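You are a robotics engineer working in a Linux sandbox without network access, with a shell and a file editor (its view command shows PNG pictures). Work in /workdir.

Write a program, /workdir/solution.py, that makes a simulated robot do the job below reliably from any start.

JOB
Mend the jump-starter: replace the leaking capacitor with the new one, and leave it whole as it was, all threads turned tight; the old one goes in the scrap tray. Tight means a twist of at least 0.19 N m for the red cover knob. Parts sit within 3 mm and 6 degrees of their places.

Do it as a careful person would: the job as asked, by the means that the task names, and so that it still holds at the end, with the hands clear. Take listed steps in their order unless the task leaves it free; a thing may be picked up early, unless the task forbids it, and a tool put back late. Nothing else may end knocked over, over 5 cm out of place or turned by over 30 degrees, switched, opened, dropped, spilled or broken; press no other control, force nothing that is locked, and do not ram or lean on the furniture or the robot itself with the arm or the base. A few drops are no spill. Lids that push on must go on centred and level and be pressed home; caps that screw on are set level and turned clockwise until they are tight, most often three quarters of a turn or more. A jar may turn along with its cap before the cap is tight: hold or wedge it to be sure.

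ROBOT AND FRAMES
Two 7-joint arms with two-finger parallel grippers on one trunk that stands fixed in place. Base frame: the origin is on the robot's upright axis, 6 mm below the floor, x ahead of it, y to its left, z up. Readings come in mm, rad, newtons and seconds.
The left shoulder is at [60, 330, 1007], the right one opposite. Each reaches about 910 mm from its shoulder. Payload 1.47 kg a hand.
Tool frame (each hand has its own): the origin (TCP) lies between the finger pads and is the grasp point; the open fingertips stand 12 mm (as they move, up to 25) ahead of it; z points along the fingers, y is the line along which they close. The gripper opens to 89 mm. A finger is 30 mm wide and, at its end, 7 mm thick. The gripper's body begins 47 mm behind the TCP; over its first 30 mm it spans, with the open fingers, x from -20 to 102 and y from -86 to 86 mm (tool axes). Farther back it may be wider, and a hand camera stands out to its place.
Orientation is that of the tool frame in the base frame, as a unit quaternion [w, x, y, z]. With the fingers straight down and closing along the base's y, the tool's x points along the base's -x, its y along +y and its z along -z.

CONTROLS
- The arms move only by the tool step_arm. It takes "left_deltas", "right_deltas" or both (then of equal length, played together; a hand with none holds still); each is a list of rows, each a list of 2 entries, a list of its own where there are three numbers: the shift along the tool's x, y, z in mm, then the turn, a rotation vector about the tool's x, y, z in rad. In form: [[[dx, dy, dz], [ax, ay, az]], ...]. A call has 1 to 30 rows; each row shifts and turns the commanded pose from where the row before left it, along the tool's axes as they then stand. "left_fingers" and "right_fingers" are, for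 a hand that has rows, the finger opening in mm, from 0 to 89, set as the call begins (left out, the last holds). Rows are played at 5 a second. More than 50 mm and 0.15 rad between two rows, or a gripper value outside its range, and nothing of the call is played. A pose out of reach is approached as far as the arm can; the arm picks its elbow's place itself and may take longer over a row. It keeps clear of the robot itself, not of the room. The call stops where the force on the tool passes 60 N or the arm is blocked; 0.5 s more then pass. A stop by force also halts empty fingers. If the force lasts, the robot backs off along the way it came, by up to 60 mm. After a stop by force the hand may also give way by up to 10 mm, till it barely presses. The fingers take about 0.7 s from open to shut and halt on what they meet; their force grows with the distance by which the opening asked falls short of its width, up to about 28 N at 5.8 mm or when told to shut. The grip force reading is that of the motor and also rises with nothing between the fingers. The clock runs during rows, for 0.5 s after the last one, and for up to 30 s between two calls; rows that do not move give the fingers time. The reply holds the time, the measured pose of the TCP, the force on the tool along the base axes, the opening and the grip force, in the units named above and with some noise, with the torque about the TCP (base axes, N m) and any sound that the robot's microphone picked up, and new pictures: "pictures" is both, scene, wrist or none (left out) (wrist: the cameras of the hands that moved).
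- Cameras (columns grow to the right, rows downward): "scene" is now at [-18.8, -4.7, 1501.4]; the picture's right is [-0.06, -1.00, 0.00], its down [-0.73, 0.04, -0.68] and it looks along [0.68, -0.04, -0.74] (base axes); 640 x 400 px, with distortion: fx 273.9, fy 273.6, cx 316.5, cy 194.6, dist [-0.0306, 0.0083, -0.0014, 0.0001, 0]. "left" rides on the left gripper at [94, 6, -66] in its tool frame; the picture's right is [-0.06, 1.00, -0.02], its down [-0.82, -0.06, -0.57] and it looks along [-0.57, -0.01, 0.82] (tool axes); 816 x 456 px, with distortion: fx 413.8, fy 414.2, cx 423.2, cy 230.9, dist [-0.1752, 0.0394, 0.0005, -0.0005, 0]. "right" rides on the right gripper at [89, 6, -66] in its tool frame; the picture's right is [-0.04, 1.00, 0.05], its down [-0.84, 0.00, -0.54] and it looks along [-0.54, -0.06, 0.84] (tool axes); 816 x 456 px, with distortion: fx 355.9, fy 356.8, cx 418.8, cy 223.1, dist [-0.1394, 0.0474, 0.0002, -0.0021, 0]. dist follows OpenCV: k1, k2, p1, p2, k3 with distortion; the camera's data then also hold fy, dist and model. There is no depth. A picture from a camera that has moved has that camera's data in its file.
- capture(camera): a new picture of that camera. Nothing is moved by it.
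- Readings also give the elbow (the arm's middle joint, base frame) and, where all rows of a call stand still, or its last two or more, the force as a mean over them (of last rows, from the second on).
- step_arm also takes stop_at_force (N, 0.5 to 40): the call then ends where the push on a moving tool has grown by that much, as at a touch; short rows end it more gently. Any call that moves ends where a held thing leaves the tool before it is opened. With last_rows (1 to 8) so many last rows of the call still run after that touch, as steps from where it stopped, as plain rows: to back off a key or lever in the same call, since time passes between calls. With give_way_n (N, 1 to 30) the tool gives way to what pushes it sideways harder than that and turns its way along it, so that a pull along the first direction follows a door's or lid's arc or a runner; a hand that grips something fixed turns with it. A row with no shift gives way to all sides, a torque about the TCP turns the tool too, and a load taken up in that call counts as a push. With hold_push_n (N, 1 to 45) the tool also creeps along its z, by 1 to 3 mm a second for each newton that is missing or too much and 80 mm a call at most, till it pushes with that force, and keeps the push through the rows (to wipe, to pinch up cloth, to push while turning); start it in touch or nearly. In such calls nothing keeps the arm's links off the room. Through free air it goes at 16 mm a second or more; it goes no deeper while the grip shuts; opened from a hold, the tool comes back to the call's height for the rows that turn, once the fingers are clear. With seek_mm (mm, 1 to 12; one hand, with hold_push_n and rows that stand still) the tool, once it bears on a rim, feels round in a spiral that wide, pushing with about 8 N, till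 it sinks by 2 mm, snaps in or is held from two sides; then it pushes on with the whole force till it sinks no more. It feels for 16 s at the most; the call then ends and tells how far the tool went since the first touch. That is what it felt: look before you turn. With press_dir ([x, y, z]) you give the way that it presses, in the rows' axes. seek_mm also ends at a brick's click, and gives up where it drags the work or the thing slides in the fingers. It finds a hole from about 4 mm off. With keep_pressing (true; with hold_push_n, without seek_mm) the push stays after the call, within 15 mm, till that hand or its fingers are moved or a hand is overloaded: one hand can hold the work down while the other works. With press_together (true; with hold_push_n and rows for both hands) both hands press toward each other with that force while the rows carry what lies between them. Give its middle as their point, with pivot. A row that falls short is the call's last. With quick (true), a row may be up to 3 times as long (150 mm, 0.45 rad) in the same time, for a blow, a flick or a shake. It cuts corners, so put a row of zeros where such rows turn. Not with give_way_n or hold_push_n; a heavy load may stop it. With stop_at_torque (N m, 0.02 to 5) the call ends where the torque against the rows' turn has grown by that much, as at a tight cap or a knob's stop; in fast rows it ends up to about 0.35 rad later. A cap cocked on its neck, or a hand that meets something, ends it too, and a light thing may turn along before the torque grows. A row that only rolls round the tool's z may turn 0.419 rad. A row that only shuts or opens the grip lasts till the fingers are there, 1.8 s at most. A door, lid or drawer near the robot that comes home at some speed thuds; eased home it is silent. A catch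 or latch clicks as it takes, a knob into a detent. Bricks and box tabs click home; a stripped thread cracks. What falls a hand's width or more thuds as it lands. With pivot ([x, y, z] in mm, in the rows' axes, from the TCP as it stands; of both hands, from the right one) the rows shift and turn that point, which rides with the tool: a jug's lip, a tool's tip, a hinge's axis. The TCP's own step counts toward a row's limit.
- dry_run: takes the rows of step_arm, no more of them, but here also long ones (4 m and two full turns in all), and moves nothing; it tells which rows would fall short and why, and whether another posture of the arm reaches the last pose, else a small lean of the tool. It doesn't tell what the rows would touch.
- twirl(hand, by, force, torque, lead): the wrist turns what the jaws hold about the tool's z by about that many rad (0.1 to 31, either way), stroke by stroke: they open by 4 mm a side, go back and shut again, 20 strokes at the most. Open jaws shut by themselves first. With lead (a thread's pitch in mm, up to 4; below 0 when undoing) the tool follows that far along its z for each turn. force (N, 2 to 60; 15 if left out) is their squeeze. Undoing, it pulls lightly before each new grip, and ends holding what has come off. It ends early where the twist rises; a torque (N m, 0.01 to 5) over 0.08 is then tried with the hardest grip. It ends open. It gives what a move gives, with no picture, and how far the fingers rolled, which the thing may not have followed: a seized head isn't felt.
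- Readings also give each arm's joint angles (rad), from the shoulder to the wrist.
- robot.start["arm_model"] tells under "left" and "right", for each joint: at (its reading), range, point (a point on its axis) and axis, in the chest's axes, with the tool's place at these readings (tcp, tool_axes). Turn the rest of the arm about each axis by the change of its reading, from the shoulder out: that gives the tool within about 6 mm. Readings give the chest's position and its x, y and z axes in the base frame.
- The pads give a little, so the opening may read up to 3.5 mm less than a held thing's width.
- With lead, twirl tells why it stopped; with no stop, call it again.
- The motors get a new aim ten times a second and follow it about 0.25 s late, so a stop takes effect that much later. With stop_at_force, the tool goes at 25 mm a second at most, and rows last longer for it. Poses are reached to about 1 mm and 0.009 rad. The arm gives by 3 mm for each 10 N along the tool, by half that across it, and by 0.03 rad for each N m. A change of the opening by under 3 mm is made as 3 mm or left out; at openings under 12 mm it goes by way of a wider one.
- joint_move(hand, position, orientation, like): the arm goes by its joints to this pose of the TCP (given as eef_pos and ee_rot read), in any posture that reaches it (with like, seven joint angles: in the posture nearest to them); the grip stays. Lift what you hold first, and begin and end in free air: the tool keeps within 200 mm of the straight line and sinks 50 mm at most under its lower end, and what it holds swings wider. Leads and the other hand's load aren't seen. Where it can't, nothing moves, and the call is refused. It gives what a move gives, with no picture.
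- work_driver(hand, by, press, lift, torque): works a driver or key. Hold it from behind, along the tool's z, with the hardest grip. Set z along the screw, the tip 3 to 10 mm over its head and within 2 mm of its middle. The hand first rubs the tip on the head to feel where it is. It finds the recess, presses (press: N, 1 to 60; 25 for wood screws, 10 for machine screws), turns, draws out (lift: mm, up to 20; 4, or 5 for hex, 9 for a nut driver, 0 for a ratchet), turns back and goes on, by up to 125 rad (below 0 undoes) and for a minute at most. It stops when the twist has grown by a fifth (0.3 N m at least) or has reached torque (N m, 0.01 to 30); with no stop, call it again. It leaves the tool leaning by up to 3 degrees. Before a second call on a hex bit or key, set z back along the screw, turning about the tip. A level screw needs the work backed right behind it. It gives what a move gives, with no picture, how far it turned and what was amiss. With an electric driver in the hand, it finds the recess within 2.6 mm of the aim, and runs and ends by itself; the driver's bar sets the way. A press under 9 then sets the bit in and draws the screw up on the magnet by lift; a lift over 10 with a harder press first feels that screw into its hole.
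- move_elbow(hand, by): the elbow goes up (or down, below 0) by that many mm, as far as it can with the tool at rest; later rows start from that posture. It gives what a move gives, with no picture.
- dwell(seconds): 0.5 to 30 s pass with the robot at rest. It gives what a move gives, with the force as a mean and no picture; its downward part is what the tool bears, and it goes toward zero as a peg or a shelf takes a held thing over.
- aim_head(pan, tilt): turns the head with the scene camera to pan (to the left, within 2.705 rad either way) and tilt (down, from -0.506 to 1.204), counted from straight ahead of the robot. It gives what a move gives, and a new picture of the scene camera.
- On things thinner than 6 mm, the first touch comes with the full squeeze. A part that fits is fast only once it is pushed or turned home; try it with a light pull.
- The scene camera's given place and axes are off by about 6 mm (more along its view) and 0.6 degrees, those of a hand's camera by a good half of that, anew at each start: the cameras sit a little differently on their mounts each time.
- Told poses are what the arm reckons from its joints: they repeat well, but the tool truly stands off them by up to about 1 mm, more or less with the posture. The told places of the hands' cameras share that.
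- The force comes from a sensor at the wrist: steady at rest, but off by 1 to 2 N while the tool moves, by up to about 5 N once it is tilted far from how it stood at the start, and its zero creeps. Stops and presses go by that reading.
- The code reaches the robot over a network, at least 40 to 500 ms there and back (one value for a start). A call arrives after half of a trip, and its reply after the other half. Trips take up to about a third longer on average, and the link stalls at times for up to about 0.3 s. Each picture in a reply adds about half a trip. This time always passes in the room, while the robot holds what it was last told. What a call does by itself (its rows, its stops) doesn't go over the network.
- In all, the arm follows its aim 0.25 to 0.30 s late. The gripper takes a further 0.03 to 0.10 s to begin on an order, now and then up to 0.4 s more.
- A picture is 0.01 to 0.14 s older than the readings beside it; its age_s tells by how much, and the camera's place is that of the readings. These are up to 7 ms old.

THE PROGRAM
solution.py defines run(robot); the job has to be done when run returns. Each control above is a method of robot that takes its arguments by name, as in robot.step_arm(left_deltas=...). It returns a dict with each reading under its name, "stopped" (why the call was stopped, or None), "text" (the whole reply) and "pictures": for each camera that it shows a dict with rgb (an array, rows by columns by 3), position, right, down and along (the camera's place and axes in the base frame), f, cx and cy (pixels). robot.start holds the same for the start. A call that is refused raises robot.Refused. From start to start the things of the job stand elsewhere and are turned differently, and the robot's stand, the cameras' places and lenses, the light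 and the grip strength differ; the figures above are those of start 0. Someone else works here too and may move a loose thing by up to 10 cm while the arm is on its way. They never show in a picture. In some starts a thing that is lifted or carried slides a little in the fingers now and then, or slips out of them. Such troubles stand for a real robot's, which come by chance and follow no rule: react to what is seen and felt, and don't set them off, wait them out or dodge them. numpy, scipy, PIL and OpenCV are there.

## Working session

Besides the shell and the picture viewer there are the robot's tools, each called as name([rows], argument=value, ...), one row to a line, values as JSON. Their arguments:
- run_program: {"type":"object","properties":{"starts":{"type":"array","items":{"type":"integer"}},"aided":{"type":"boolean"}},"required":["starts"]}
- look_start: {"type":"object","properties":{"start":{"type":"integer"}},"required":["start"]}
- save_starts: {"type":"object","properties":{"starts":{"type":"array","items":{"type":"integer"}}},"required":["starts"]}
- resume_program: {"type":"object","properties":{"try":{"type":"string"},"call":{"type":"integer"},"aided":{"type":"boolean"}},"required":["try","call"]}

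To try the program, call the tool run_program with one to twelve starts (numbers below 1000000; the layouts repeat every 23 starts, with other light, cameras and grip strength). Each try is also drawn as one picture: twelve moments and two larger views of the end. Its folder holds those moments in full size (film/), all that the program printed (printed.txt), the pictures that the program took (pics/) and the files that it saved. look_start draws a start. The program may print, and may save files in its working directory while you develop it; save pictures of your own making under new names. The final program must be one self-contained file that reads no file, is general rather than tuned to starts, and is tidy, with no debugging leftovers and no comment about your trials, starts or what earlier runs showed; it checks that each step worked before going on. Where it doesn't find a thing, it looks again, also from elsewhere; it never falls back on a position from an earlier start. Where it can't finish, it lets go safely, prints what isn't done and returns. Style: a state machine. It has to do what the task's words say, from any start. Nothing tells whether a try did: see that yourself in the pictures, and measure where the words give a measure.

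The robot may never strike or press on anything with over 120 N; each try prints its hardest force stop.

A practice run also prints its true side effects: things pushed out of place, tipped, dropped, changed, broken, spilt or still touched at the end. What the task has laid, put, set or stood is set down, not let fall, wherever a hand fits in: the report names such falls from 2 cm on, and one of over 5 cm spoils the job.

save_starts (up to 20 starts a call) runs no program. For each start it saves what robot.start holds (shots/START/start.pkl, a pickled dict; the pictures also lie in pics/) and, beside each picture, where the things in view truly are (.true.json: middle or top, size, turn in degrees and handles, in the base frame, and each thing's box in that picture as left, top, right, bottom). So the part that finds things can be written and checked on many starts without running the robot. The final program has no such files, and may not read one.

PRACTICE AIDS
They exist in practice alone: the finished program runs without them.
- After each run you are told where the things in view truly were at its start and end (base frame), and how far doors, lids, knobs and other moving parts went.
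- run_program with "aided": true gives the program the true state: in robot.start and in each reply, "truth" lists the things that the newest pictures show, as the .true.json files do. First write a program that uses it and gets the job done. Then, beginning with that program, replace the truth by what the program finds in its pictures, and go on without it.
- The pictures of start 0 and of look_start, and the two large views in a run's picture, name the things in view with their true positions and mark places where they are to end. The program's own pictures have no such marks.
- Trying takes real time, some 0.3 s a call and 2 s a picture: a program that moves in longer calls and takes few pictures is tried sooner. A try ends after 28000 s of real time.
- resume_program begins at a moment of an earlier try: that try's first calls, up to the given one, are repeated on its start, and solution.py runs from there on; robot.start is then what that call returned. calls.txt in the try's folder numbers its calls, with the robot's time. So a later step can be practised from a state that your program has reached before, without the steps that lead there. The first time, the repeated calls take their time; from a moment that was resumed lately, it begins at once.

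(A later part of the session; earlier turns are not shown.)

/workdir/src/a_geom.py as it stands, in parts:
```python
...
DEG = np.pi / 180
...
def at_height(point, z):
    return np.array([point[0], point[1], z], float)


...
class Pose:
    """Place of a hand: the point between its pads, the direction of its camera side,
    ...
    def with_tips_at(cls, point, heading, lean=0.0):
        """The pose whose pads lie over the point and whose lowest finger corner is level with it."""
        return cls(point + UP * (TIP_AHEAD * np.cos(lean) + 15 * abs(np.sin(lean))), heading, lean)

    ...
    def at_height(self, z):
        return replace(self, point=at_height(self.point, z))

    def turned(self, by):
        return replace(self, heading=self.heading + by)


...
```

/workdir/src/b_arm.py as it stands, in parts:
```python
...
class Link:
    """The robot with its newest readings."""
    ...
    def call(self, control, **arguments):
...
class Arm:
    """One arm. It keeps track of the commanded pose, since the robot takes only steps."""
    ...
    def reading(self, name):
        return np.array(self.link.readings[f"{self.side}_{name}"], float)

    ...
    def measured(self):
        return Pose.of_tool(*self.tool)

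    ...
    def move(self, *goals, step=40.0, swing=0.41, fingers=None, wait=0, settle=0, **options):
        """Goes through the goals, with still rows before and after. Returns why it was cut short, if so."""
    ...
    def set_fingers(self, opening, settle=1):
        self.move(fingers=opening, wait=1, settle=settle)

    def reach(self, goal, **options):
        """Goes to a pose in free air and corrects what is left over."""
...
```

View /tmp/m.png

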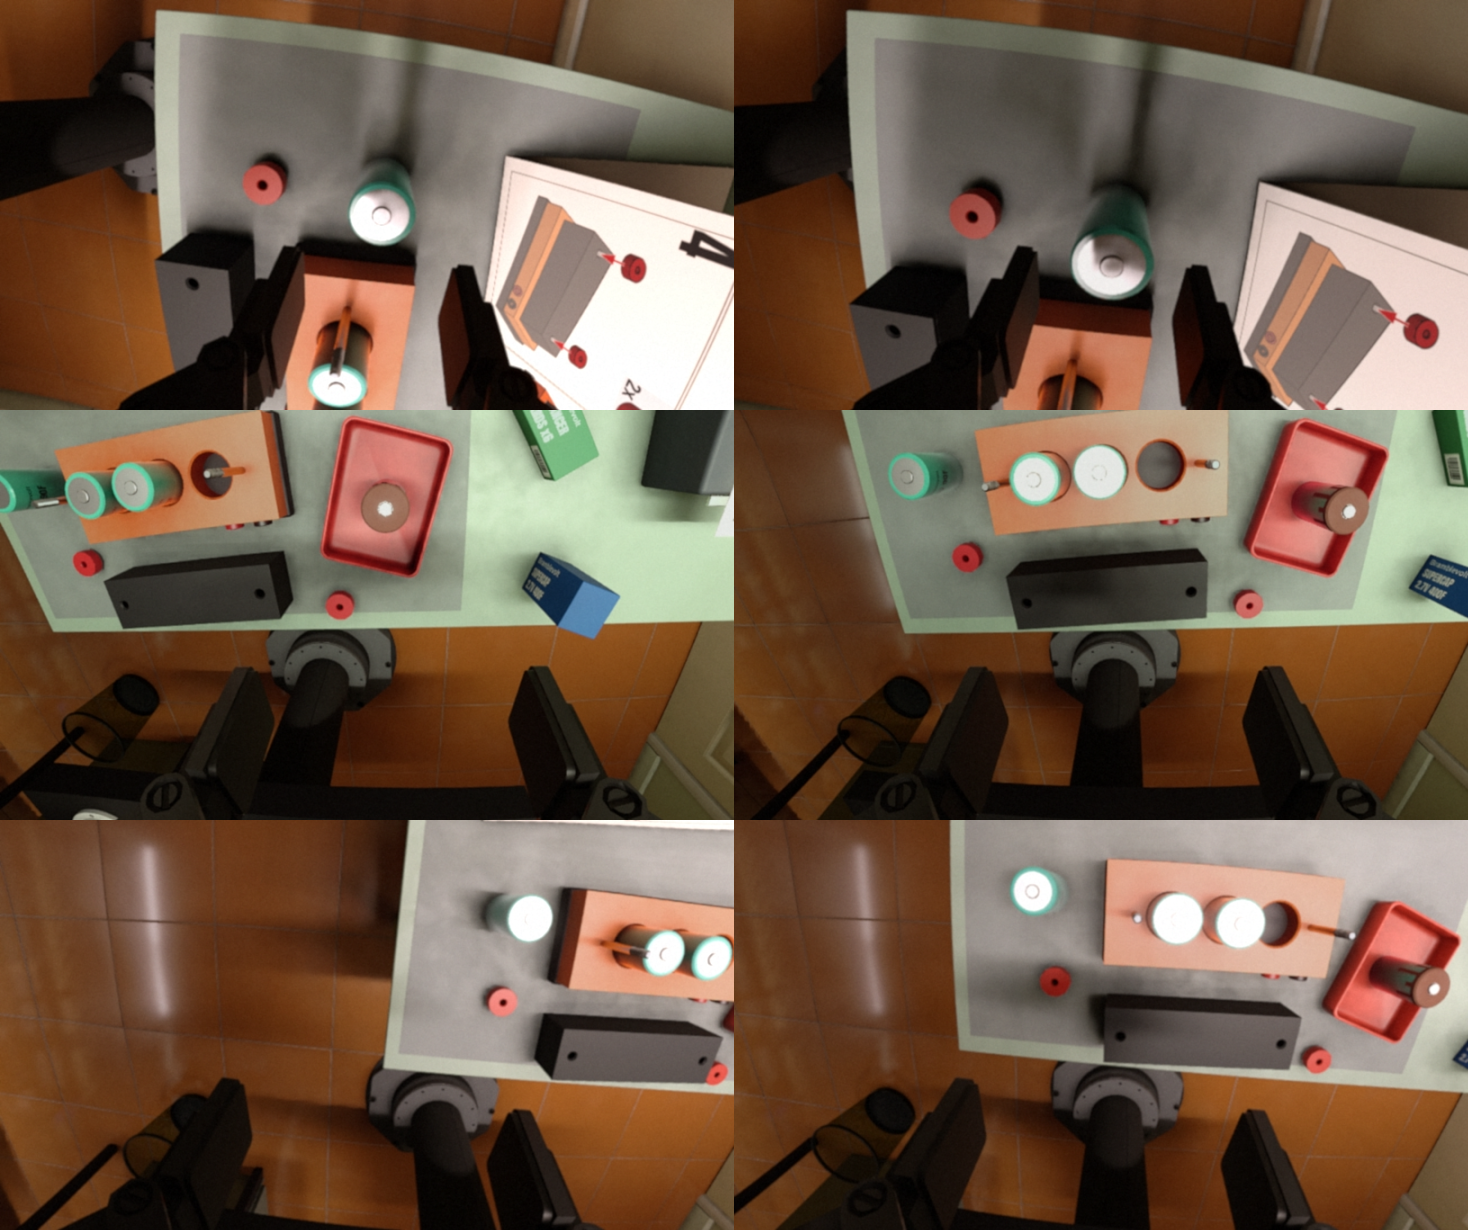

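```bash
cd /workdir && for s in 47 50 66; do echo "-- $s"; awk '/STATE tighten/{f=1} f' runs/018_start$s/log.txt | grep -E "wrench|grip_knobs/tighten \[" | sed -E 's/^[0-9]+ ([lr]) .* (h[-0-9.]+) .*(F\[.*\]) tw([-0-9.]+) .*/\1\4/' | tr '\n' ' '; echo;  awk '/STATE loosen/{f=1} /STATE remove_knob/{f=0} f' runs/018_start$s/log.txt | grep -E " loosen " | sed -E 's/^[0-9]+ ([lr]) .* (h[-0-9.]+) .*(F\[.*\]) tw([-0-9.]+) .*/\1\4/' | tr '\n' ' '; echo; done; awk '/STATE fit_knob/{f=1} /STATE tighten/{f=0} f' runs/018_start66/log.txt | grep -E "start_thread|screw_down|\|" | grep -v swing_back | cut -c1-135 | head -60
```

```text
-- 47
l0.01 l0.02 r0.06 r0.12 l0.15 l0.09 l0.22 l0.09 l0.19 l0.23 l0.28 l0.25 l0.19 l0.04 l-0.00 l0.01 l0.11 l0.16 l0.27 l0.34 l0.33 r0.13 r0.13 r0.03 r0.21 r0.28 r0.35 r0.15 r0.47 r0.21 r0.46 r0.09 r0.32 r0.53 
l-0.11 l0.02 l0.04 l-0.00 l-0.01 l0.01 l0.01 l-0.00 l-0.00 l0.02 r-0.08 r0.04 r0.03 r-0.02 r0.03 r0.04 r0.07 r0.04 r0.05 r0.00 
-- 50
l0.00 l-0.01 r0.02 r0.01 l0.20 l0.09 l0.08 l0.06 l0.05 l0.11 l0.29 l0.33 r0.07 r0.16 r0.04 r-0.13 r0.08 r0.48 r0.35 
l-0.06 l-0.03 l0.06 l0.03 l0.00 l0.04 l0.01 l0.02 l0.01 l0.00 r0.01 r0.06 r-0.03 r0.00 r-0.02 r0.00 r-0.02 r-0.02 r-0.04 r-0.01 
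-- 66
l0.02 l0.01 r0.07 r0.05 l0.32 l0.39 r0.15 r0.21 r0.21 r0.02 r0.32 r0.11 r0.24 r0.38 r0.35 
l-0.01 l-0.04 l-0.03 l-0.02 l-0.02 l0.00 l-0.01 l-0.00 l0.01 l0.01 r-0.02 r0.06 r0.05 r0.01 r0.02 r0.03 r0.05 r0.01 r0.05 r0.03 
225 l t473 travel/start_thread/fit_knob [693.3 237.5 877.5] h111.8 l-0.1 e[-0.2 0.2 -0.3] F[0.4 -1.4 -0.4] tw0.02 g 29.3
226 l t475 ease/start_thread/fit_knob [693.6 237.6 866.1] h111.8 l-0.1 e[0.1 0.3 -0.1] F[0.0 -1.0 0.1] tw0.01 g 29.3
227 l t478 touch_down/start_thread/fit_knob [693.7 236.6 854.1] h111.8 l-0.1 e[0.2 -0.8 3.8] F[0.7 -2.0 0.6] tw0.01 g 29.3
     | stopped in row 12 (left hand): touch
228 l t482 start_thread/fit_knob [694.1 239.1 853.2] h-127.8 l-0.1 e[0.6 1.8 -0.9] F[-0.8 2.0 2.7] tw0.02 g 29.3
229 l t483 thread_holds/start_thread/fit_knob [694.1 239.1 853.2] h-127.9 l-0.1 e[-0.0 0.0 -2.0] F[1.0 1.2 -1.6] tw-0.02 g 29.3
230 l t484 thread_holds/start_thread/fit_knob [693.9 238.9 853.4] h-127.8 l0.1 e[-0.3 -0.2 -3.8] F[1.4 1.8 -3.8] tw-0.01 g 29.3
== STATE screw_down
235 l t496 straddle_knob/screw_down [693.0 235.5 873.0] h111.4 l0.0 e[-0.2 -1.9 -1.8] F[0.1 -1.1 0.1] tw-0.00 g 45.6
236 PIC left straddle_knob/screw_down
240 l t505 stroke/screw_down [693.1 238.3 854.6] h-128.6 l-0.1 e[-0.3 0.8 0.2] F[-0.8 1.4 0.3] tw0.03 g 29.3
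242 l t513 stroke/screw_down [693.1 238.3 853.8] h-128.2 l0.1 e[-0.3 0.9 0.1] F[0.9 1.0 0.2] tw-0.02 g 29.3
244 l t522 stroke/screw_down [693.0 238.4 853.0] h-128.6 l0.1 e[-0.4 0.9 -0.1] F[-1.1 1.4 0.3] tw0.03 g 29.3
246 l t530 stroke/screw_down [692.9 238.0 852.6] h-128.6 l-0.0 e[-0.5 0.6 0.2] F[0.0 -0.1 0.2] tw-0.01 g 29.3
248 l t537 stroke/screw_down [693.2 238.2 851.6] h-128.6 l-0.1 e[-0.2 0.8 -0.1] F[0.3 0.8 0.1] tw-0.02 g 29.3
250 l t546 stroke/screw_down [693.0 238.1 850.6] h-128.7 l0.0 e[-0.4 0.7 -0.5] F[1.7 -0.9 0.2] tw-0.03 g 29.3
252 l t554 stroke/screw_down [692.8 238.1 850.9] h-32.4 l-0.0 e[-0.6 0.6 0.5] F[0.9 -1.5 0.2] tw0.02 g 29.3
     | stopped in row 17 (left hand): the torque grew by the amount asked; the commanded pose is now the measured one
253 l t556 screw_down [692.8 238.1 850.9] h-46.4 l-0.1 e[0.0 0.0 -0.0] F[-1.0 -1.3 0.5] tw0.37 g 29.3
255 l t564 stroke/screw_down [692.9 237.5 850.2] h110.6 l-0.2 e[-0.5 -0.0 0.5] F[-1.1 -1.2 1.2] tw-0.18 g 29.3
     | stopped in row 4 (left hand): the torque grew by the amount asked; the commanded pose is now the measured one
256 l t565 screw_down [692.9 237.5 850.2] h110.2 l-0.2 e[-0.0 -0.0 -0.0] F[-1.0 -1.0 0.5] tw-0.26 g 29.3
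     | stopped in row 2 (left hand): the torque grew by the amount asked; the commanded pose is now the measured one
257 l t566 set_fingers/screw_down [692.9 237.5 850.2] h110.7 l-0.3 e[0.0 -0.0 0.0] F[-0.1 -1.0 0.0] tw0.00 g 45.1
272 l t599 travel/start_thread/fit_knob [691.5 83.1 878.7] h98.4 l0.2 e[0.1 -1.0 0.0] F[-0.1 -1.3 0.2] tw-0.00 g 30.0
273 l t600 ease/start_thread/fit_knob [691.6 83.5 867.1] h98.3 l0.2 e[0.2 -0.6 0.0] F[0.3 -1.1 0.2] tw-0.00 g 30.0
274 l t603 touch_down/start_thread/fit_knob [691.3 83.1 860.6] h98.3 l0.2 e[-0.1 -0.9 9.4] F[0.2 -1.9 0.7] tw-0.00 g 30.0
     | stopped in row 8 (left hand): touch
275 l t605 touch_down/start_thread/fit_knob [691.7 82.1 859.5] h98.2 l0.1 e[0.3 -1.9 8.3] F[0.4 -3.2 0.9] tw-0.00 g 30.0
     | stopped in row 5 (left hand): touch
276 l t606 touch_down/start_thread/fit_knob [691.7 82.5 859.9] h98.3 l0.1 e[0.3 -1.5 8.7] F[0.3 -3.7 0.7] tw-0.00 g 30.0
     | stopped in row 4 (left hand): touch
277 l t610 start_thread/fit_knob [692.1 83.7 854.7] h-141.4 l-0.2 e[0.8 -0.3 -5.2] F[2.2 -3.8 1.9] tw0.02 g 30.0
278 l t611 thread_holds/start_thread/fit_knob [692.1 83.7 854.8] h-141.5 l-0.2 e[0.0 -0.0 -1.9] F[2.6 -2.9 0.2] tw-0.01 g 30.0
279 l t613 thread_holds/start_thread/fit_knob [691.1 83.2 854.6] h-141.6 l0.1 e[-1.1 -0.5 -4.1] F[0.2 -2.3 -4.5] tw-0.02 g 30.0
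== STATE screw_down
284 l t624 straddle_knob/screw_down [689.0 83.4 873.1] h98.6 l0.0 e[-0.9 -0.0 -1.7] F[0.0 -0.7 0.3] tw0.01 g 46.3
285 PIC left straddle_knob/screw_down
290 l t634 stroke/screw_down [690.9 83.2 854.7] h-141.9 l-0.3 e[0.2 1.4 0.3] F[-3.1 1.8 0.5] tw0.03 g 30.0
292 l t642 stroke/screw_down [690.8 83.0 854.0] h-141.7 l-0.3 e[0.1 1.2 0.3] F[-2.7 1.8 0.4] tw0.03 g 30.0
294 l t650 stroke/screw_down [691.4 83.3 853.2] h-141.4 l-0.4 e[0.7 1.5 0.1] F[1.7 0.8 0.1] tw0.00 g 30.0
296 l t659 stroke/screw_down [691.3 83.3 852.8] h-141.3 l-0.5 e[0.6 1.5 0.4] F[1.9 0.3 0.1] tw0.03 g 30.0
298 l t666 stroke/screw_down [691.2 83.0 852.4] h-141.5 l-0.6 e[0.5 1.2 0.7] F[0.9 1.0 0.1] tw-0.03 g 30.0
300 l t675 stroke/screw_down [691.3 82.7 851.2] h-141.7 l-0.4 e[0.6 0.9 0.1] F[-1.1 1.4 0.3] tw0.01 g 30.0
302 l t684 stroke/screw_down [690.7 82.4 850.9] h-122.8 l-0.4 e[0.0 0.6 0.5] F[-2.7 0.1 1.3] tw-0.07 g 29.5
     | stopped in row 23 (left hand): the torque grew by the amount asked; the commanded pose is now the measured one
303 l t686 screw_down [690.7 82.4 850.9] h-124.5 l-0.3 e[-0.0 -0.0 -0.0] F[-1.4 -1.0 0.6] tw-0.11 g 29.5
     | stopped in row 3 (left hand): the torque grew by the amount asked; the commanded pose is now the measured one
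304 l t687 set_fingers/screw_down [690.7 82.4 850.8] h-124.3 l-0.3 e[-0.0 0.0 -0.1] F[-0.5 -1.2 0.3] tw-0.00 g 45.6
```

```bash
cd /workdir && grep -h "^     |" runs/018_start*/log.txt | sed -E 's/[0-9.]+/N/g' | sort | uniq -c | sort -rn | cut -c1-170; awk '/STATE tighten/{f=1} f' runs/018_start66/log.txt | grep -E "shut_on|wrench" | cut -c1-120 | head -5; sed -n 320,326p runs/018_start66/calls.txt; cp solution.py /tmp/sol_keep.py; cat > solution.py <<'E'
import numpy as np
from scipy.spatial.transform import Rotation
def run(robot):
    S=[[0,0,0],[0,0,0]]
    r=robot.dwell(seconds=2); print(r['text'][:1500]); print([k for k in r])
    def rep(tag,f,n=10):
        rs=[f() for i in range(n)]
        for s in('left','right'):
            t=np.array([r[s+'_ft_torque'][2] for r in rs]); F=np.array([r[s+'_wrist_force'] for r in rs])
            print(tag,s,'Tz %.3f sd %.3f'%(t.mean(),t.std()),'F',F.mean(0).round(1),F.std(0).round(1),'grip',rs[-1][s+'_finger_force'],rs[-1][s+'_finger_gap'])
        return rs[-1]
    rep('dwell2',lambda:robot.dwell(seconds=2))
    r=rep('dwell.5',lambda:robot.dwell(seconds=0.5))
    for k in range(8):
        w,x,y,z=r['right_ee_rot']; A=Rotation.from_quat([x,y,z,w]).as_matrix()
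        robot.step_arm(right_deltas=[[[0,0,0],(-0.052*A[2]).tolist()]],pivot=[0,0,12.5])
        r=rep('turn%d'%k,lambda:robot.dwell(seconds=0.5),12)
    rep('dwell2',lambda:robot.dwell(seconds=2))
    rep('still',lambda:robot.step_arm(right_deltas=[S]*6))
E
```

```text
     29      | stopped in row N (left hand): touch
     11      | stopped in row N (left hand): the torque grew by the amount asked; the commanded pose is now the measured one
      6      | stopped in row N (right hand): touch
      4      | stopped in row N (right hand): the torque grew by the amount asked; the commanded pose is now the measured one
316 l t706 set_fingers/shut_on/grip_knobs [693.3 236.7 853.1] h104.0 l-12.1 e[-0.0 -0.3 0.2] F[0.4 -1.2 0.5] tw0.11 g 29
323 r t717 set_fingers/shut_on/grip_knobs [689.4 80.9 854.7] h-95.8 l-20.2 e[-0.6 -0.2 0.3] F[2.2 0.0 0.0] tw0.04 g 29.5
324 l t718 wrench/tighten [693.3 236.8 853.1] h101.8 l-12.2 e[-0.0 -0.1 0.2] F[-1.4 -2.6 1.6] tw0.32 g 29.5
325 l t720 wrench/tighten [693.2 236.9 853.0] h98.8 l-12.3 e[-0.1 -0.1 0.1] F[0.6 -1.7 0.8] tw0.39 g 29.5
326 r t721 wrench/tighten [689.4 80.8 854.7] h-98.7 l-20.1 e[-0.7 -0.2 0.2] F[0.8 -0.4 0.3] tw0.15 g 29.5
320 711.9 s step_arm
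321 713.8 s step_arm
322 715.3 s step_arm
323 716.6 s step_arm
324 718.1 s step_arm
325 719.6 s step_arm
326 721.1 s step_arm
```

resume_program(try="runs/018_start66", call=323)

```text
start 66: the program ran to its end; ended at 925 s after 145 calls; force stops 0; side effects: jump knob0 is still touched; jump knob1 is still touched; picture: runs/019_start66/film.png
truly, at the start (base frame, mm): capacitor middle [553.0, 125.0, 775.0], turned 20.0 degrees; black cover middle [693.0, 158.0, 811.0], turned -90.0 degrees; red cover knob middle [693.0, 236.0, 843.0], turned -90.0 degrees; red cover knob middle [692.0, 81.0, 843.0], turned -90.0 degrees; jump scrap top [667.0, -47.0, 745.0], turned -87.0 degrees; boxed cell middle [583.0, -204.0, 759.0], turned -103.0 degrees; scrap tray middle [667.0, -47.0, 755.0], turned -87.0 degrees; card pack middle [669.0, -195.0, 753.0], turned -99.0 degrees
truly, at the end (base frame, mm): capacitor middle [691.0, 111.0, 795.0], turned 22.0 degrees; black cover middle [692.0, 159.0, 811.0], turned -91.0 degrees; red cover knob middle [693.0, 236.0, 843.0], turned 30.0 degrees; red cover knob middle [690.0, 81.0, 843.0], turned -103.0 degrees; leaking capacitor middle [666.0, -48.0, 779.0], turned 167.0 degrees; jump scrap top [667.0, -47.0, 745.0], turned -87.0 degrees; jump-starter case middle [690.0, 158.0, 793.0], turned -91.0 degrees; scrap tray middle [667.0, -47.0, 755.0], turned -87.0 degrees; leaflet middle [971.0, 17.0, 873.0], turned -84.0 degrees; card pack middle [669.0, -195.0, 753.0], turned -99.0 degrees; boxed cell middle [583.0, -204.0, 759.0], turned -103.0 degrees; shipping label middle [703.0, -363.0, 816.0], turned -87.0 degrees; label feeder middle [735.0, -361.0, 778.0], turned -87.0 degrees
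truly, parts that move: shipping box left bottom flap turns from 90 (shut) to 0 (open) degrees: 0 at the start, 0 to 0 on the way, 0 at the end; shipping box front bottom flap turns from 90 (shut) to 0 (open) degrees: 0 at the start, 0 to 0 on the way, 0 at the end; shipping box left wall turns from 90 (shut) to 0 (open) degrees: 2 at the start, 2 to 2 on the way, 2 at the end; shipping box left top flap turns from 90 (shut) to 0 (open) degrees: 0 at the start, 0 to 0 on the way, 0 at the end; shipping box back bottom flap turns from 90 (shut) to 0 (open) degrees: 0 at the start, 0 to 0 on the way, 0 at the end
 -0.159, 0.871, 0.478, 1.103, 1.986]
right_elbow: [297.1, -187.9, 1118.1]
chest position: [0.2, -0.2, 1007.0]
chest axes: [[1.0, 0.0, 0.0], [0.0, 1.0, 0.0001], [0.0, -0.0001, 1.0]]
head pan, tilt: [0.007, 0.867]
['stopped', 'text', 'clock', 'left_eef_pos', 'left_ee_rot', 'left_wrist_force', 'left_mean force', 'left_ft_torque', 'left_finger_gap', 'left_finger_force', 'left_joint angles', 'left_elbow', 'right_eef_pos', 'right_ee_rot', 'right_wrist_force', 'right_mean force', 'right_ft_torque', 'right_finger_gap', 'right_finger_force', 'right_joint angles', 'right_elbow', 'chest position', 'chest axes', 'head pan, tilt', 'pictures']
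dwell2 left Tz 0.151 sd 0.056 F [-0.7 -2.5  1.1] [1.4 1.2 0.4] grip 28.0 29.5
dwell2 right Tz 0.039 sd 0.052 F [1.4 0.1 0. ] [1.1 0.4 0.3] grip 28.5 29.3
dwell.5 left Tz 0.179 sd 0.105 F [-0.6 -1.4  0.6] [1.2 0.1 0.3] grip 27.5 29.3
dwell.5 right Tz 0.067 sd 0.065 F [0.8 0.1 0.4] [0.7 0.4 0.5] grip 27.7 29.3
turn0 left Tz 0.117 sd 0.086 F [-0.5 -1.   0.8] [1.4 0.3 0.4] grip 28.1 29.3
turn0 right Tz 0.047 sd 0.072 F [ 0.8 -0.3  0.2] [1.1 0.4 0.4] grip 27.5 29.3
turn1 left Tz 0.120 sd 0.068 F [-0.9 -1.2  0.8] [1.2 0.2 0.1] grip 28.3 29.3
turn1 right Tz 0.061 sd 0.089 F [ 1.1 -0.5 -0.1] [1.1 0.3 0.4] grip 28.1 29.3
turn2 left Tz 0.119 sd 0.071 F [-0.7 -1.1  0.7] [1.1 0.2 0.2] grip 27.8 29.3
turn2 right Tz 0.077 sd 0.090 F [ 1.1 -0.4  0.1] [1.1 0.3 0.3] grip 27.3 29.3
turn3 left Tz 0.119 sd 0.088 F [-0.9 -1.1  0.6] [1.2 0.2 0.3] grip 27.6 29.3
turn3 right Tz 0.100 sd 0.166 F [ 1.2 -0.3  0.1] [0.9 0.2 0.3] grip 27.9 29.3
turn4 left Tz 0.112 sd 0.077 F [-1.  -1.   0.7] [1.  0.2 0.4] grip 28.0 29.3
turn4 right Tz 0.085 sd 0.194 F [ 1.1 -0.6  0.1] [0.9 0.4 0.3] grip 28.1 29.3
turn5 left Tz 0.108 sd 0.065 F [-0.9 -1.   0.6] [1.2 0.2 0.2] grip 27.7 29.3
turn5 right Tz 0.154 sd 0.224 F [ 1.2 -0.4  0.3] [0.9 0.4 0.4] grip 27.9 29.3
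turn6 left Tz 0.128 sd 0.092 F [-0.7 -1.1  0.7] [1.  0.2 0.2] grip 27.7 29.3
turn6 right Tz 0.131 sd 0.204 F [-0.  -1.1 -0.2] [0.7 0.5 0. ] grip 27.9 29.3
turn7 left Tz 0.073 sd 0.087 F [-0.  -1.   0.6] [1.1 0.1 0.2] grip 28.3 29.3
turn7 right Tz 0.163 sd 0.149 F [-0.1 -1.   0. ] [0.7 0.5 0.2] grip 27.9 29.3
dwell2 left Tz 0.106 sd 0.083 F [-0.3 -1.2  0.8] [1.1 0.2 0.2] grip 28.6 29.3
dwell2 right Tz 0.079 sd 0.188 F [ 0.1 -0.7  0.1] [0.7 0.6 0.2] grip 28.3 29.3
still left Tz 0.079 sd 0.079 F [ 0.1 -1.2  0.7] [1.2 0.2 0.2] grip 27.6 29.3
still right Tz 0.131 sd 0.185 F [-0.2 -0.8  0. ] [0.7 0.6 0.1] grip 28.2 29.3
```

```bash
cd /workdir && cat > dev/x1.py <<'E'
import sys
def run(robot):
    sys.stdout=open('log.txt','w',buffering=1)
    link=Link(robot); link.call('dwell',seconds=0.5); L,R=Arm(link,'left'),Arm(link,'right')
    def yaw(a):
        T=[t for t in link.call('capture',camera=a.side)['truth'] if 'centre' in t]
        k=min([t for t in T if 'knob' in t['name']],key=lambda t:np.linalg.norm(np.array(t['centre'])-a.pose.point)); c=[t for t in T if 'case' in t['name']]
        return k['yaw'],c and c[0]['yaw'],k['foot_top_z']
    def rep(a,tag,n=8):
        t=[]
        for i in range(n): link.call('dwell',seconds=0.5); t.append(a.twist)
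        print(tag,a.side,'h%.1f'%(a.measured.heading/DEG),'tw %.3f sd %.3f'%(np.mean(t),np.std(t)),np.round(t,2),a.reading('mean force'),a.reading('finger_force'),a.gap,yaw(a))
    def regrip(a,lean,tips,f=0,h=None):
        a.set_fingers(45); p=a.pose; z=833.6+tips
        a.reach(Pose.with_tips_at(at_height(p.point,z),p.heading if h is None else h,lean*DEG)); rep(a,'open l%d t%.1f f%.1f'%(lean,tips,f),2); a.set_fingers(f); rep(a,'shut')
    def turn(a,n,by=-4):
        for i in range(n): a.move(a.pose.turned(by*DEG)); rep(a,'turn')
    h=L.pose.heading
    regrip(L,0,2); L.move(L.pose.turned(30*DEG),swing=0.05); rep(L,'undone'); turn(L,16)
    regrip(L,0,2,h=h); L.move(L.pose.turned(40*DEG),swing=0.05); rep(L,'undone'); regrip(L,0,2,28,h=h+20*DEG); turn(L,14)
    regrip(L,0,2,h=h); L.move(L.pose.turned(40*DEG),swing=0.05); rep(L,'undone'); regrip(L,-12,2,h=h+20*DEG); turn(L,16)
E
cat src/[ab]_*.py dev/x1.py > solution.py
```

```text
(no output)
```

resume_program(try="runs/018_start66", call=323, aided=true)

```text
start 66: the program ran to its end; ended at 1341 s after 571 calls; force stops 0; side effects: jump knob0 is still touched; jump knob1 is still touched; picture: runs/020_start66/film.png
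truly, at the start (base frame, mm): capacitor middle [553.0, 125.0, 775.0], turned 20.0 degrees; black cover middle [693.0, 158.0, 811.0], turned -90.0 degrees; red cover knob middle [693.0, 236.0, 843.0], turned -90.0 degrees; red cover knob middle [692.0, 81.0, 843.0], turned -90.0 degrees; jump scrap top [667.0, -47.0, 745.0], turned -87.0 degrees; boxed cell middle [583.0, -204.0, 759.0], turned -103.0 degrees; scrap tray middle [667.0, -47.0, 755.0], turned -87.0 degrees; card pack middle [669.0, -195.0, 753.0], turned -99.0 degrees
truly, at the end (base frame, mm): black cover middle [692.0, 159.0, 811.0], turned -92.0 degrees; red cover knob middle [694.0, 236.0, 843.0], turned 13.0 degrees; red cover knob middle [690.0, 81.0, 843.0], turned -81.0 degrees; leaking capacitor middle [666.0, -48.0, 779.0], turned 167.0 degrees; jump scrap top [667.0, -47.0, 745.0], turned -87.0 degrees; jump-starter case middle [691.0, 158.0, 793.0], turned -92.0 degrees; scrap tray middle [667.0, -47.0, 755.0], turned -87.0 degrees; leaflet middle [971.0, 17.0, 873.0], turned -84.0 degrees; card pack middle [669.0, -195.0, 753.0], turned -99.0 degrees; boxed cell middle [583.0, -204.0, 759.0], turned -103.0 degrees; shipping label middle [703.0, -363.0, 816.0], turned -87.0 degrees; label feeder middle [735.0, -361.0, 778.0], turned -87.0 degrees
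```

```bash
cd /workdir && cut -c1-175 runs/020_start66/log.txt
```

```text
open l0 t2.0 f0.0 left h104.2 tw -0.010 sd 0.000 [-0.01 -0.01] [-0.3  -1.02  0.46] 0.1 44.9 (33.0, -91.0, [835.0, 851.0])
shut left h104.3 tw 0.060 sd 0.069 [ 0.14  0.1  -0.02  0.04 -0.01  0.05  0.18 -0.  ] [-3.84 -3.76  1.07] 27.9 29.5 (33.0, -91.0, [835.0, 851.0])
undone left h133.8 tw 0.006 sd 0.005 [-0.    0.01  0.01  0.    0.01  0.01 -0.    0.01] [ 0.41 -1.05  0.64] 27.9 29.3 (61.0, -91.0, [835.0, 851.0])
turn left h130.3 tw 0.005 sd 0.007 [ 0.01 -0.01 -0.    0.01  0.01 -0.    0.01  0.01] [ 0.52 -1.14  0.7 ] 27.7 29.3 (58.0, -91.0, [835.0, 851.0])
turn left h126.4 tw -0.030 sd 0.016 [-0.01 -0.04 -0.04 -0.04 -0.   -0.05 -0.03 -0.03] [-0.2  -1.08  0.72] 27.7 29.3 (54.0, -91.0, [835.0, 851.0])
turn left h122.2 tw 0.035 sd 0.015 [0.01 0.02 0.05 0.02 0.05 0.04 0.05 0.04] [-1.93 -1.11  0.89] 28.3 29.3 (49.0, -91.0, [835.0, 851.0])
turn left h117.9 tw 0.009 sd 0.068 [ 0.09  0.04 -0.07  0.05  0.06 -0.07  0.06 -0.09] [-1.   -1.17  1.04] 27.8 29.3 (44.0, -91.0, [835.0, 851.0])
turn left h114.3 tw 0.011 sd 0.068 [-0.02  0.02  0.11 -0.04 -0.06  0.1   0.06 -0.08] [-1.36 -0.97  0.87] 27.9 29.3 (40.0, -91.0, [835.0, 851.0])
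turn left h110.4 tw 0.057 sd 0.070 [ 0.15  0.1  -0.05  0.03  0.14 -0.04  0.06  0.07] [-1.42 -0.71  0.53] 28.0 29.3 (36.0, -91.0, [835.0, 851.0])
turn left h106.3 tw 0.045 sd 0.084 [ 0.16  0.    0.04  0.1  -0.01  0.15 -0.11  0.03] [-0.84 -0.65  0.44] 27.7 29.3 (32.0, -91.0, [835.0, 851.0])
turn left h102.3 tw 0.010 sd 0.122 [ 0.12 -0.05 -0.05  0.23 -0.19  0.05 -0.08  0.05] [-0.21  0.1   0.5 ] 27.6 29.3 (29.0, -91.0, [835.0, 851.0])
turn left h98.4 tw 0.151 sd 0.046 [0.14 0.06 0.19 0.21 0.12 0.13 0.17 0.19] [ 0.06 -0.47  0.58] 27.7 29.3 (25.0, -91.0, [835.0, 851.0])
turn left h94.5 tw 0.176 sd 0.079 [0.29 0.18 0.26 0.02 0.15 0.12 0.17 0.22] [ 0.24 -1.34  0.56] 28.2 29.3 (21.0, -92.0, [835.0, 851.0])
turn left h90.4 tw 0.269 sd 0.093 [0.46 0.27 0.16 0.32 0.22 0.32 0.24 0.16] [ 0.44 -0.76  0.65] 27.8 29.3 (18.0, -91.0, [835.0, 851.0])
turn left h86.5 tw 0.322 sd 0.117 [0.51 0.45 0.37 0.19 0.3  0.32 0.13 0.31] [ 0.48 -0.57  0.63] 27.5 29.5 (15.0, -91.0, [835.0, 851.0])
turn left h82.5 tw 0.182 sd 0.120 [0.3  0.35 0.33 0.14 0.17 0.09 0.06 0.02] [0.92 1.52 0.57] 27.9 29.5 (14.0, -92.0, [835.0, 851.0])
turn left h78.4 tw 0.241 sd 0.084 [0.38 0.37 0.27 0.19 0.19 0.19 0.2  0.14] [0.83 1.7  0.59] 27.9 30.0 (14.0, -92.0, [835.0, 851.0])
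turn left h74.2 tw 0.119 sd 0.105 [ 0.29  0.11  0.21  0.15  0.11  0.15 -0.05 -0.02] [-0.7  -0.65  0.61] 27.9 30.0 (14.0, -92.0, [835.0, 851.0])
turn left h70.2 tw 0.052 sd 0.096 [ 0.13  0.23  0.1   0.02  0.08 -0.04 -0.08 -0.02] [-0.46  1.83  0.54] 27.6 30.0 (14.0, -92.0, [835.0, 851.0])
open l0 t2.0 f0.0 left h104.1 tw -0.010 sd 0.000 [-0.01 -0.01] [-0.71 -1.03  0.52] 0.2 44.9 (14.0, -92.0, [835.0, 851.0])
shut left h104.1 tw -0.033 sd 0.044 [ 0.01 -0.1  -0.04 -0.09  0.02 -0.04 -0.04  0.02] [ 0.12 -0.79  0.99] 28.2 30.0 (14.0, -92.0, [835.0, 851.0])
undone left h143.9 tw -0.067 sd 0.104 [-0.15 -0.09 -0.13  0.07 -0.16 -0.16 -0.05  0.13] [-0.52 -1.24  0.67] 27.9 29.3 (37.0, -91.0, [835.0, 851.0])
open l0 t2.0 f28.0 left h123.9 tw -0.010 sd 0.000 [-0.01 -0.01] [-0.33 -0.96  0.57] 0.1 45.1 (37.0, -91.0, [835.0, 851.0])
shut left h123.9 tw -0.046 sd 0.046 [-0.01 -0.03 -0.1   0.01  0.01 -0.11 -0.05 -0.09] [-0.56 -1.38  0.89] 18.4 30.0 (37.0, -91.0, [835.0, 851.0])
turn left h120.2 tw 0.026 sd 0.054 [ 0.08  0.    0.04  0.08  0.06  0.05 -0.09 -0.01] [-0.71 -1.12  0.84] 17.1 30.0 (37.0, -91.0, [835.0, 851.0])
turn left h115.9 tw -0.031 sd 0.054 [ 0.01  0.06 -0.07 -0.13 -0.02 -0.01 -0.02 -0.07] [-0.32 -1.48  0.78] 16.3 29.5 (37.0, -91.0, [835.0, 851.0])
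turn left h112.2 tw -0.012 sd 0.092 [ 0.06 -0.09  0.13  0.09 -0.01 -0.13 -0.12 -0.03] [-0.51 -1.3   0.88] 26.9 29.3 (35.0, -91.0, [835.0, 851.0])
turn left h108.1 tw 0.019 sd 0.055 [ 0.03  0.1   0.    0.02  0.08 -0.07 -0.05  0.04] [ 0.31 -1.02  1.02] 27.4 29.3 (32.0, -91.0, [835.0, 851.0])
turn left h104.3 tw 0.029 sd 0.132 [ 0.3   0.05  0.05 -0.05  0.09 -0.13  0.06 -0.14] [-0.85 -1.08  0.4 ] 27.2 29.3 (29.0, -91.0, [835.0, 851.0])
turn left h100.0 tw 0.122 sd 0.122 [ 0.35  0.08  0.13  0.17  0.22  0.11 -0.05 -0.03] [-1.51 -0.51  1.08] 26.9 29.3 (26.0, -91.0, [835.0, 851.0])
turn left h96.1 tw 0.186 sd 0.074 [0.31 0.17 0.3  0.19 0.1  0.16 0.15 0.11] [ 1.12 -1.98  0.52] 27.4 29.3 (22.0, -91.0, [835.0, 851.0])
turn left h92.2 tw 0.186 sd 0.114 [0.48 0.17 0.17 0.13 0.16 0.12 0.16 0.1 ] [ 0.16 -1.44  0.78] 27.2 29.3 (20.0, -92.0, [835.0, 851.0])
turn left h88.5 tw 0.163 sd 0.171 [ 0.41  0.26  0.1  -0.01  0.02  0.07  0.01  0.44] [ 0.95 -1.34  0.18] 27.5 29.5 (17.0, -92.0, [835.0, 851.0])
turn left h84.5 tw 0.201 sd 0.138 [ 0.39  0.31  0.3   0.31  0.18 -0.01  0.06  0.07] [1.48 1.21 0.66] 28.1 29.5 (15.0, -92.0, [835.0, 851.0])
turn left h80.1 tw 0.163 sd 0.038 [0.23 0.2  0.16 0.15 0.15 0.18 0.1  0.13] [ 0.53 -1.88  0.67] 17.5 30.0 (14.0, -92.0, [835.0, 851.0])
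turn left h76.4 tw 0.151 sd 0.057 [0.22 0.2  0.18 0.17 0.15 0.16 0.03 0.1 ] [1.36 1.46 0.66] 17.5 30.0 (15.0, -91.0, [835.0, 851.0])
turn left h72.0 tw 0.037 sd 0.061 [ 0.18  0.06 -0.01  0.01  0.02 -0.03  0.01  0.06] [-0.48 -0.3   0.74] 17.9 30.0 (15.0, -92.0, [835.0, 851.0])
turn left h68.1 tw -0.014 sd 0.046 [ 0.04  0.06  0.03 -0.02 -0.06 -0.05 -0.05 -0.06] [-0.85 -1.36  0.66] 17.3 30.0 (15.0, -91.0, [835.0, 851.0])
open l0 t2.0 f0.0 left h104.2 tw -0.020 sd 0.000 [-0.02 -0.02] [-0.25 -0.95  0.59] 0.1 44.9 (15.0, -91.0, [835.0, 851.0])
shut left h104.2 tw 0.017 sd 0.027 [ 0.07  0.02  0.02  0.03  0.02 -0.02  0.02 -0.02] [0.64 0.13 1.05] 27.8 30.0 (15.0, -91.0, [835.0, 851.0])
undone left h143.8 tw 0.003 sd 0.100 [ 0.07 -0.11  0.1   0.05 -0.11  0.11  0.06 -0.15] [-0.34 -1.39  0.83] 27.9 29.3 (37.0, -91.0, [835.0, 851.0])
open l-12 t2.0 f0.0 left h124.2 tw 0.027 sd 0.005 [0.02 0.03] [-0.56 -0.9   0.74] 0.1 45.1 (37.0, -91.0, [835.0, 851.0])
shut left h124.1 tw -0.001 sd 0.022 [-0.03  0.01 -0.    0.04  0.01 -0.01  0.01 -0.03] [-0.2   1.74  0.94] 27.8 30.0 (37.0, -91.0, [835.0, 851.0])
turn left h120.3 tw 0.103 sd 0.056 [0.21 0.08 0.04 0.17 0.04 0.12 0.08 0.09] [-0.35  2.13  0.68] 27.5 30.0 (34.0, -91.0, [835.0, 851.0])
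turn left h116.2 tw 0.026 sd 0.048 [ 0.06  0.09  0.    0.02  0.07 -0.01  0.04 -0.07] [ 0.21 -1.39  0.61] 26.9 29.5 (34.0, -91.0, [835.0, 851.0])
turn left h112.2 tw 0.047 sd 0.150 [ 0.21  0.23  0.17  0.16 -0.1  -0.12 -0.07 -0.11] [-1.03 -1.35  1.04] 26.0 29.3 (34.0, -91.0, [835.0, 851.0])
turn left h108.3 tw 0.105 sd 0.118 [ 0.26  0.19  0.07  0.11  0.16  0.2  -0.08 -0.08] [-0.96 -1.42  0.95] 25.9 29.3 (31.0, -91.0, [835.0, 851.0])
turn left h104.3 tw 0.152 sd 0.119 [0.23 0.37 0.08 0.24 0.19 0.01 0.   0.09] [-0.42 -1.76  1.13] 25.9 29.3 (28.0, -91.0, [835.0, 851.0])
turn left h100.3 tw 0.202 sd 0.090 [0.32 0.32 0.19 0.17 0.1  0.1  0.3  0.13] [-0.93 -3.68  1.04] 26.2 29.3 (25.0, -91.0, [835.0, 851.0])
turn left h96.5 tw 0.228 sd 0.049 [0.25 0.31 0.23 0.29 0.18 0.17 0.21 0.19] [ 0.4  -1.32  1.15] 25.7 29.3 (22.0, -91.0, [835.0, 851.0])
turn left h92.7 tw 0.271 sd 0.101 [0.37 0.28 0.24 0.34 0.3  0.02 0.32 0.3 ] [-1.02 -1.11  0.93] 25.9 29.3 (19.0, -91.0, [835.0, 851.0])
turn left h88.5 tw 0.290 sd 0.082 [0.43 0.37 0.19 0.2  0.22 0.28 0.26 0.36] [-1.6  -1.41  1.13] 26.2 29.3 (16.0, -91.0, [835.0, 851.0])
turn left h84.4 tw 0.275 sd 0.081 [0.36 0.23 0.35 0.27 0.14 0.32 0.17 0.35] [-4.6  -0.62  1.62] 26.7 29.5 (14.0, -91.0, [835.0, 851.0])
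turn left h80.5 tw 0.170 sd 0.111 [0.38 0.15 0.14 0.06 0.19 0.11 0.3  0.02] [-1.44 -2.05  0.92] 27.4 30.0 (14.0, -91.0, [835.0, 851.0])
turn left h76.4 tw 0.211 sd 0.074 [0.35 0.29 0.21 0.24 0.2  0.16 0.13 0.12] [-3.39 -0.32  0.7 ] 28.0 30.0 (13.0, -92.0, [835.0, 851.0])
turn left h72.3 tw 0.067 sd 0.116 [ 0.19  0.24  0.15 -0.01 -0.03  0.1  -0.01 -0.11] [-1.83 -1.45  0.92] 28.0 30.0 (13.0, -92.0, [835.0, 851.0])
turn left h68.1 tw -0.037 sd 0.065 [ 0.    0.06  0.04 -0.09 -0.09 -0.01 -0.09 -0.11] [-1.7   1.62  1.18] 27.7 30.0 (13.0, -92.0, [835.0, 851.0])
turn left h64.3 tw 0.002 sd 0.071 [ 0.07 -0.01  0.1  -0.02  0.02 -0.01  0.02 -0.16] [-1.79  0.06  0.63] 27.0 29.5 (13.0, -92.0, [835.0, 851.0])
turn left h60.1 tw 0.079 sd 0.083 [ 0.19  0.    0.18  0.03  0.14  0.07  0.09 -0.06] [-1.07 -1.84  0.59] 25.8 29.3 (13.0, -92.0, [835.0, 851.0])
```

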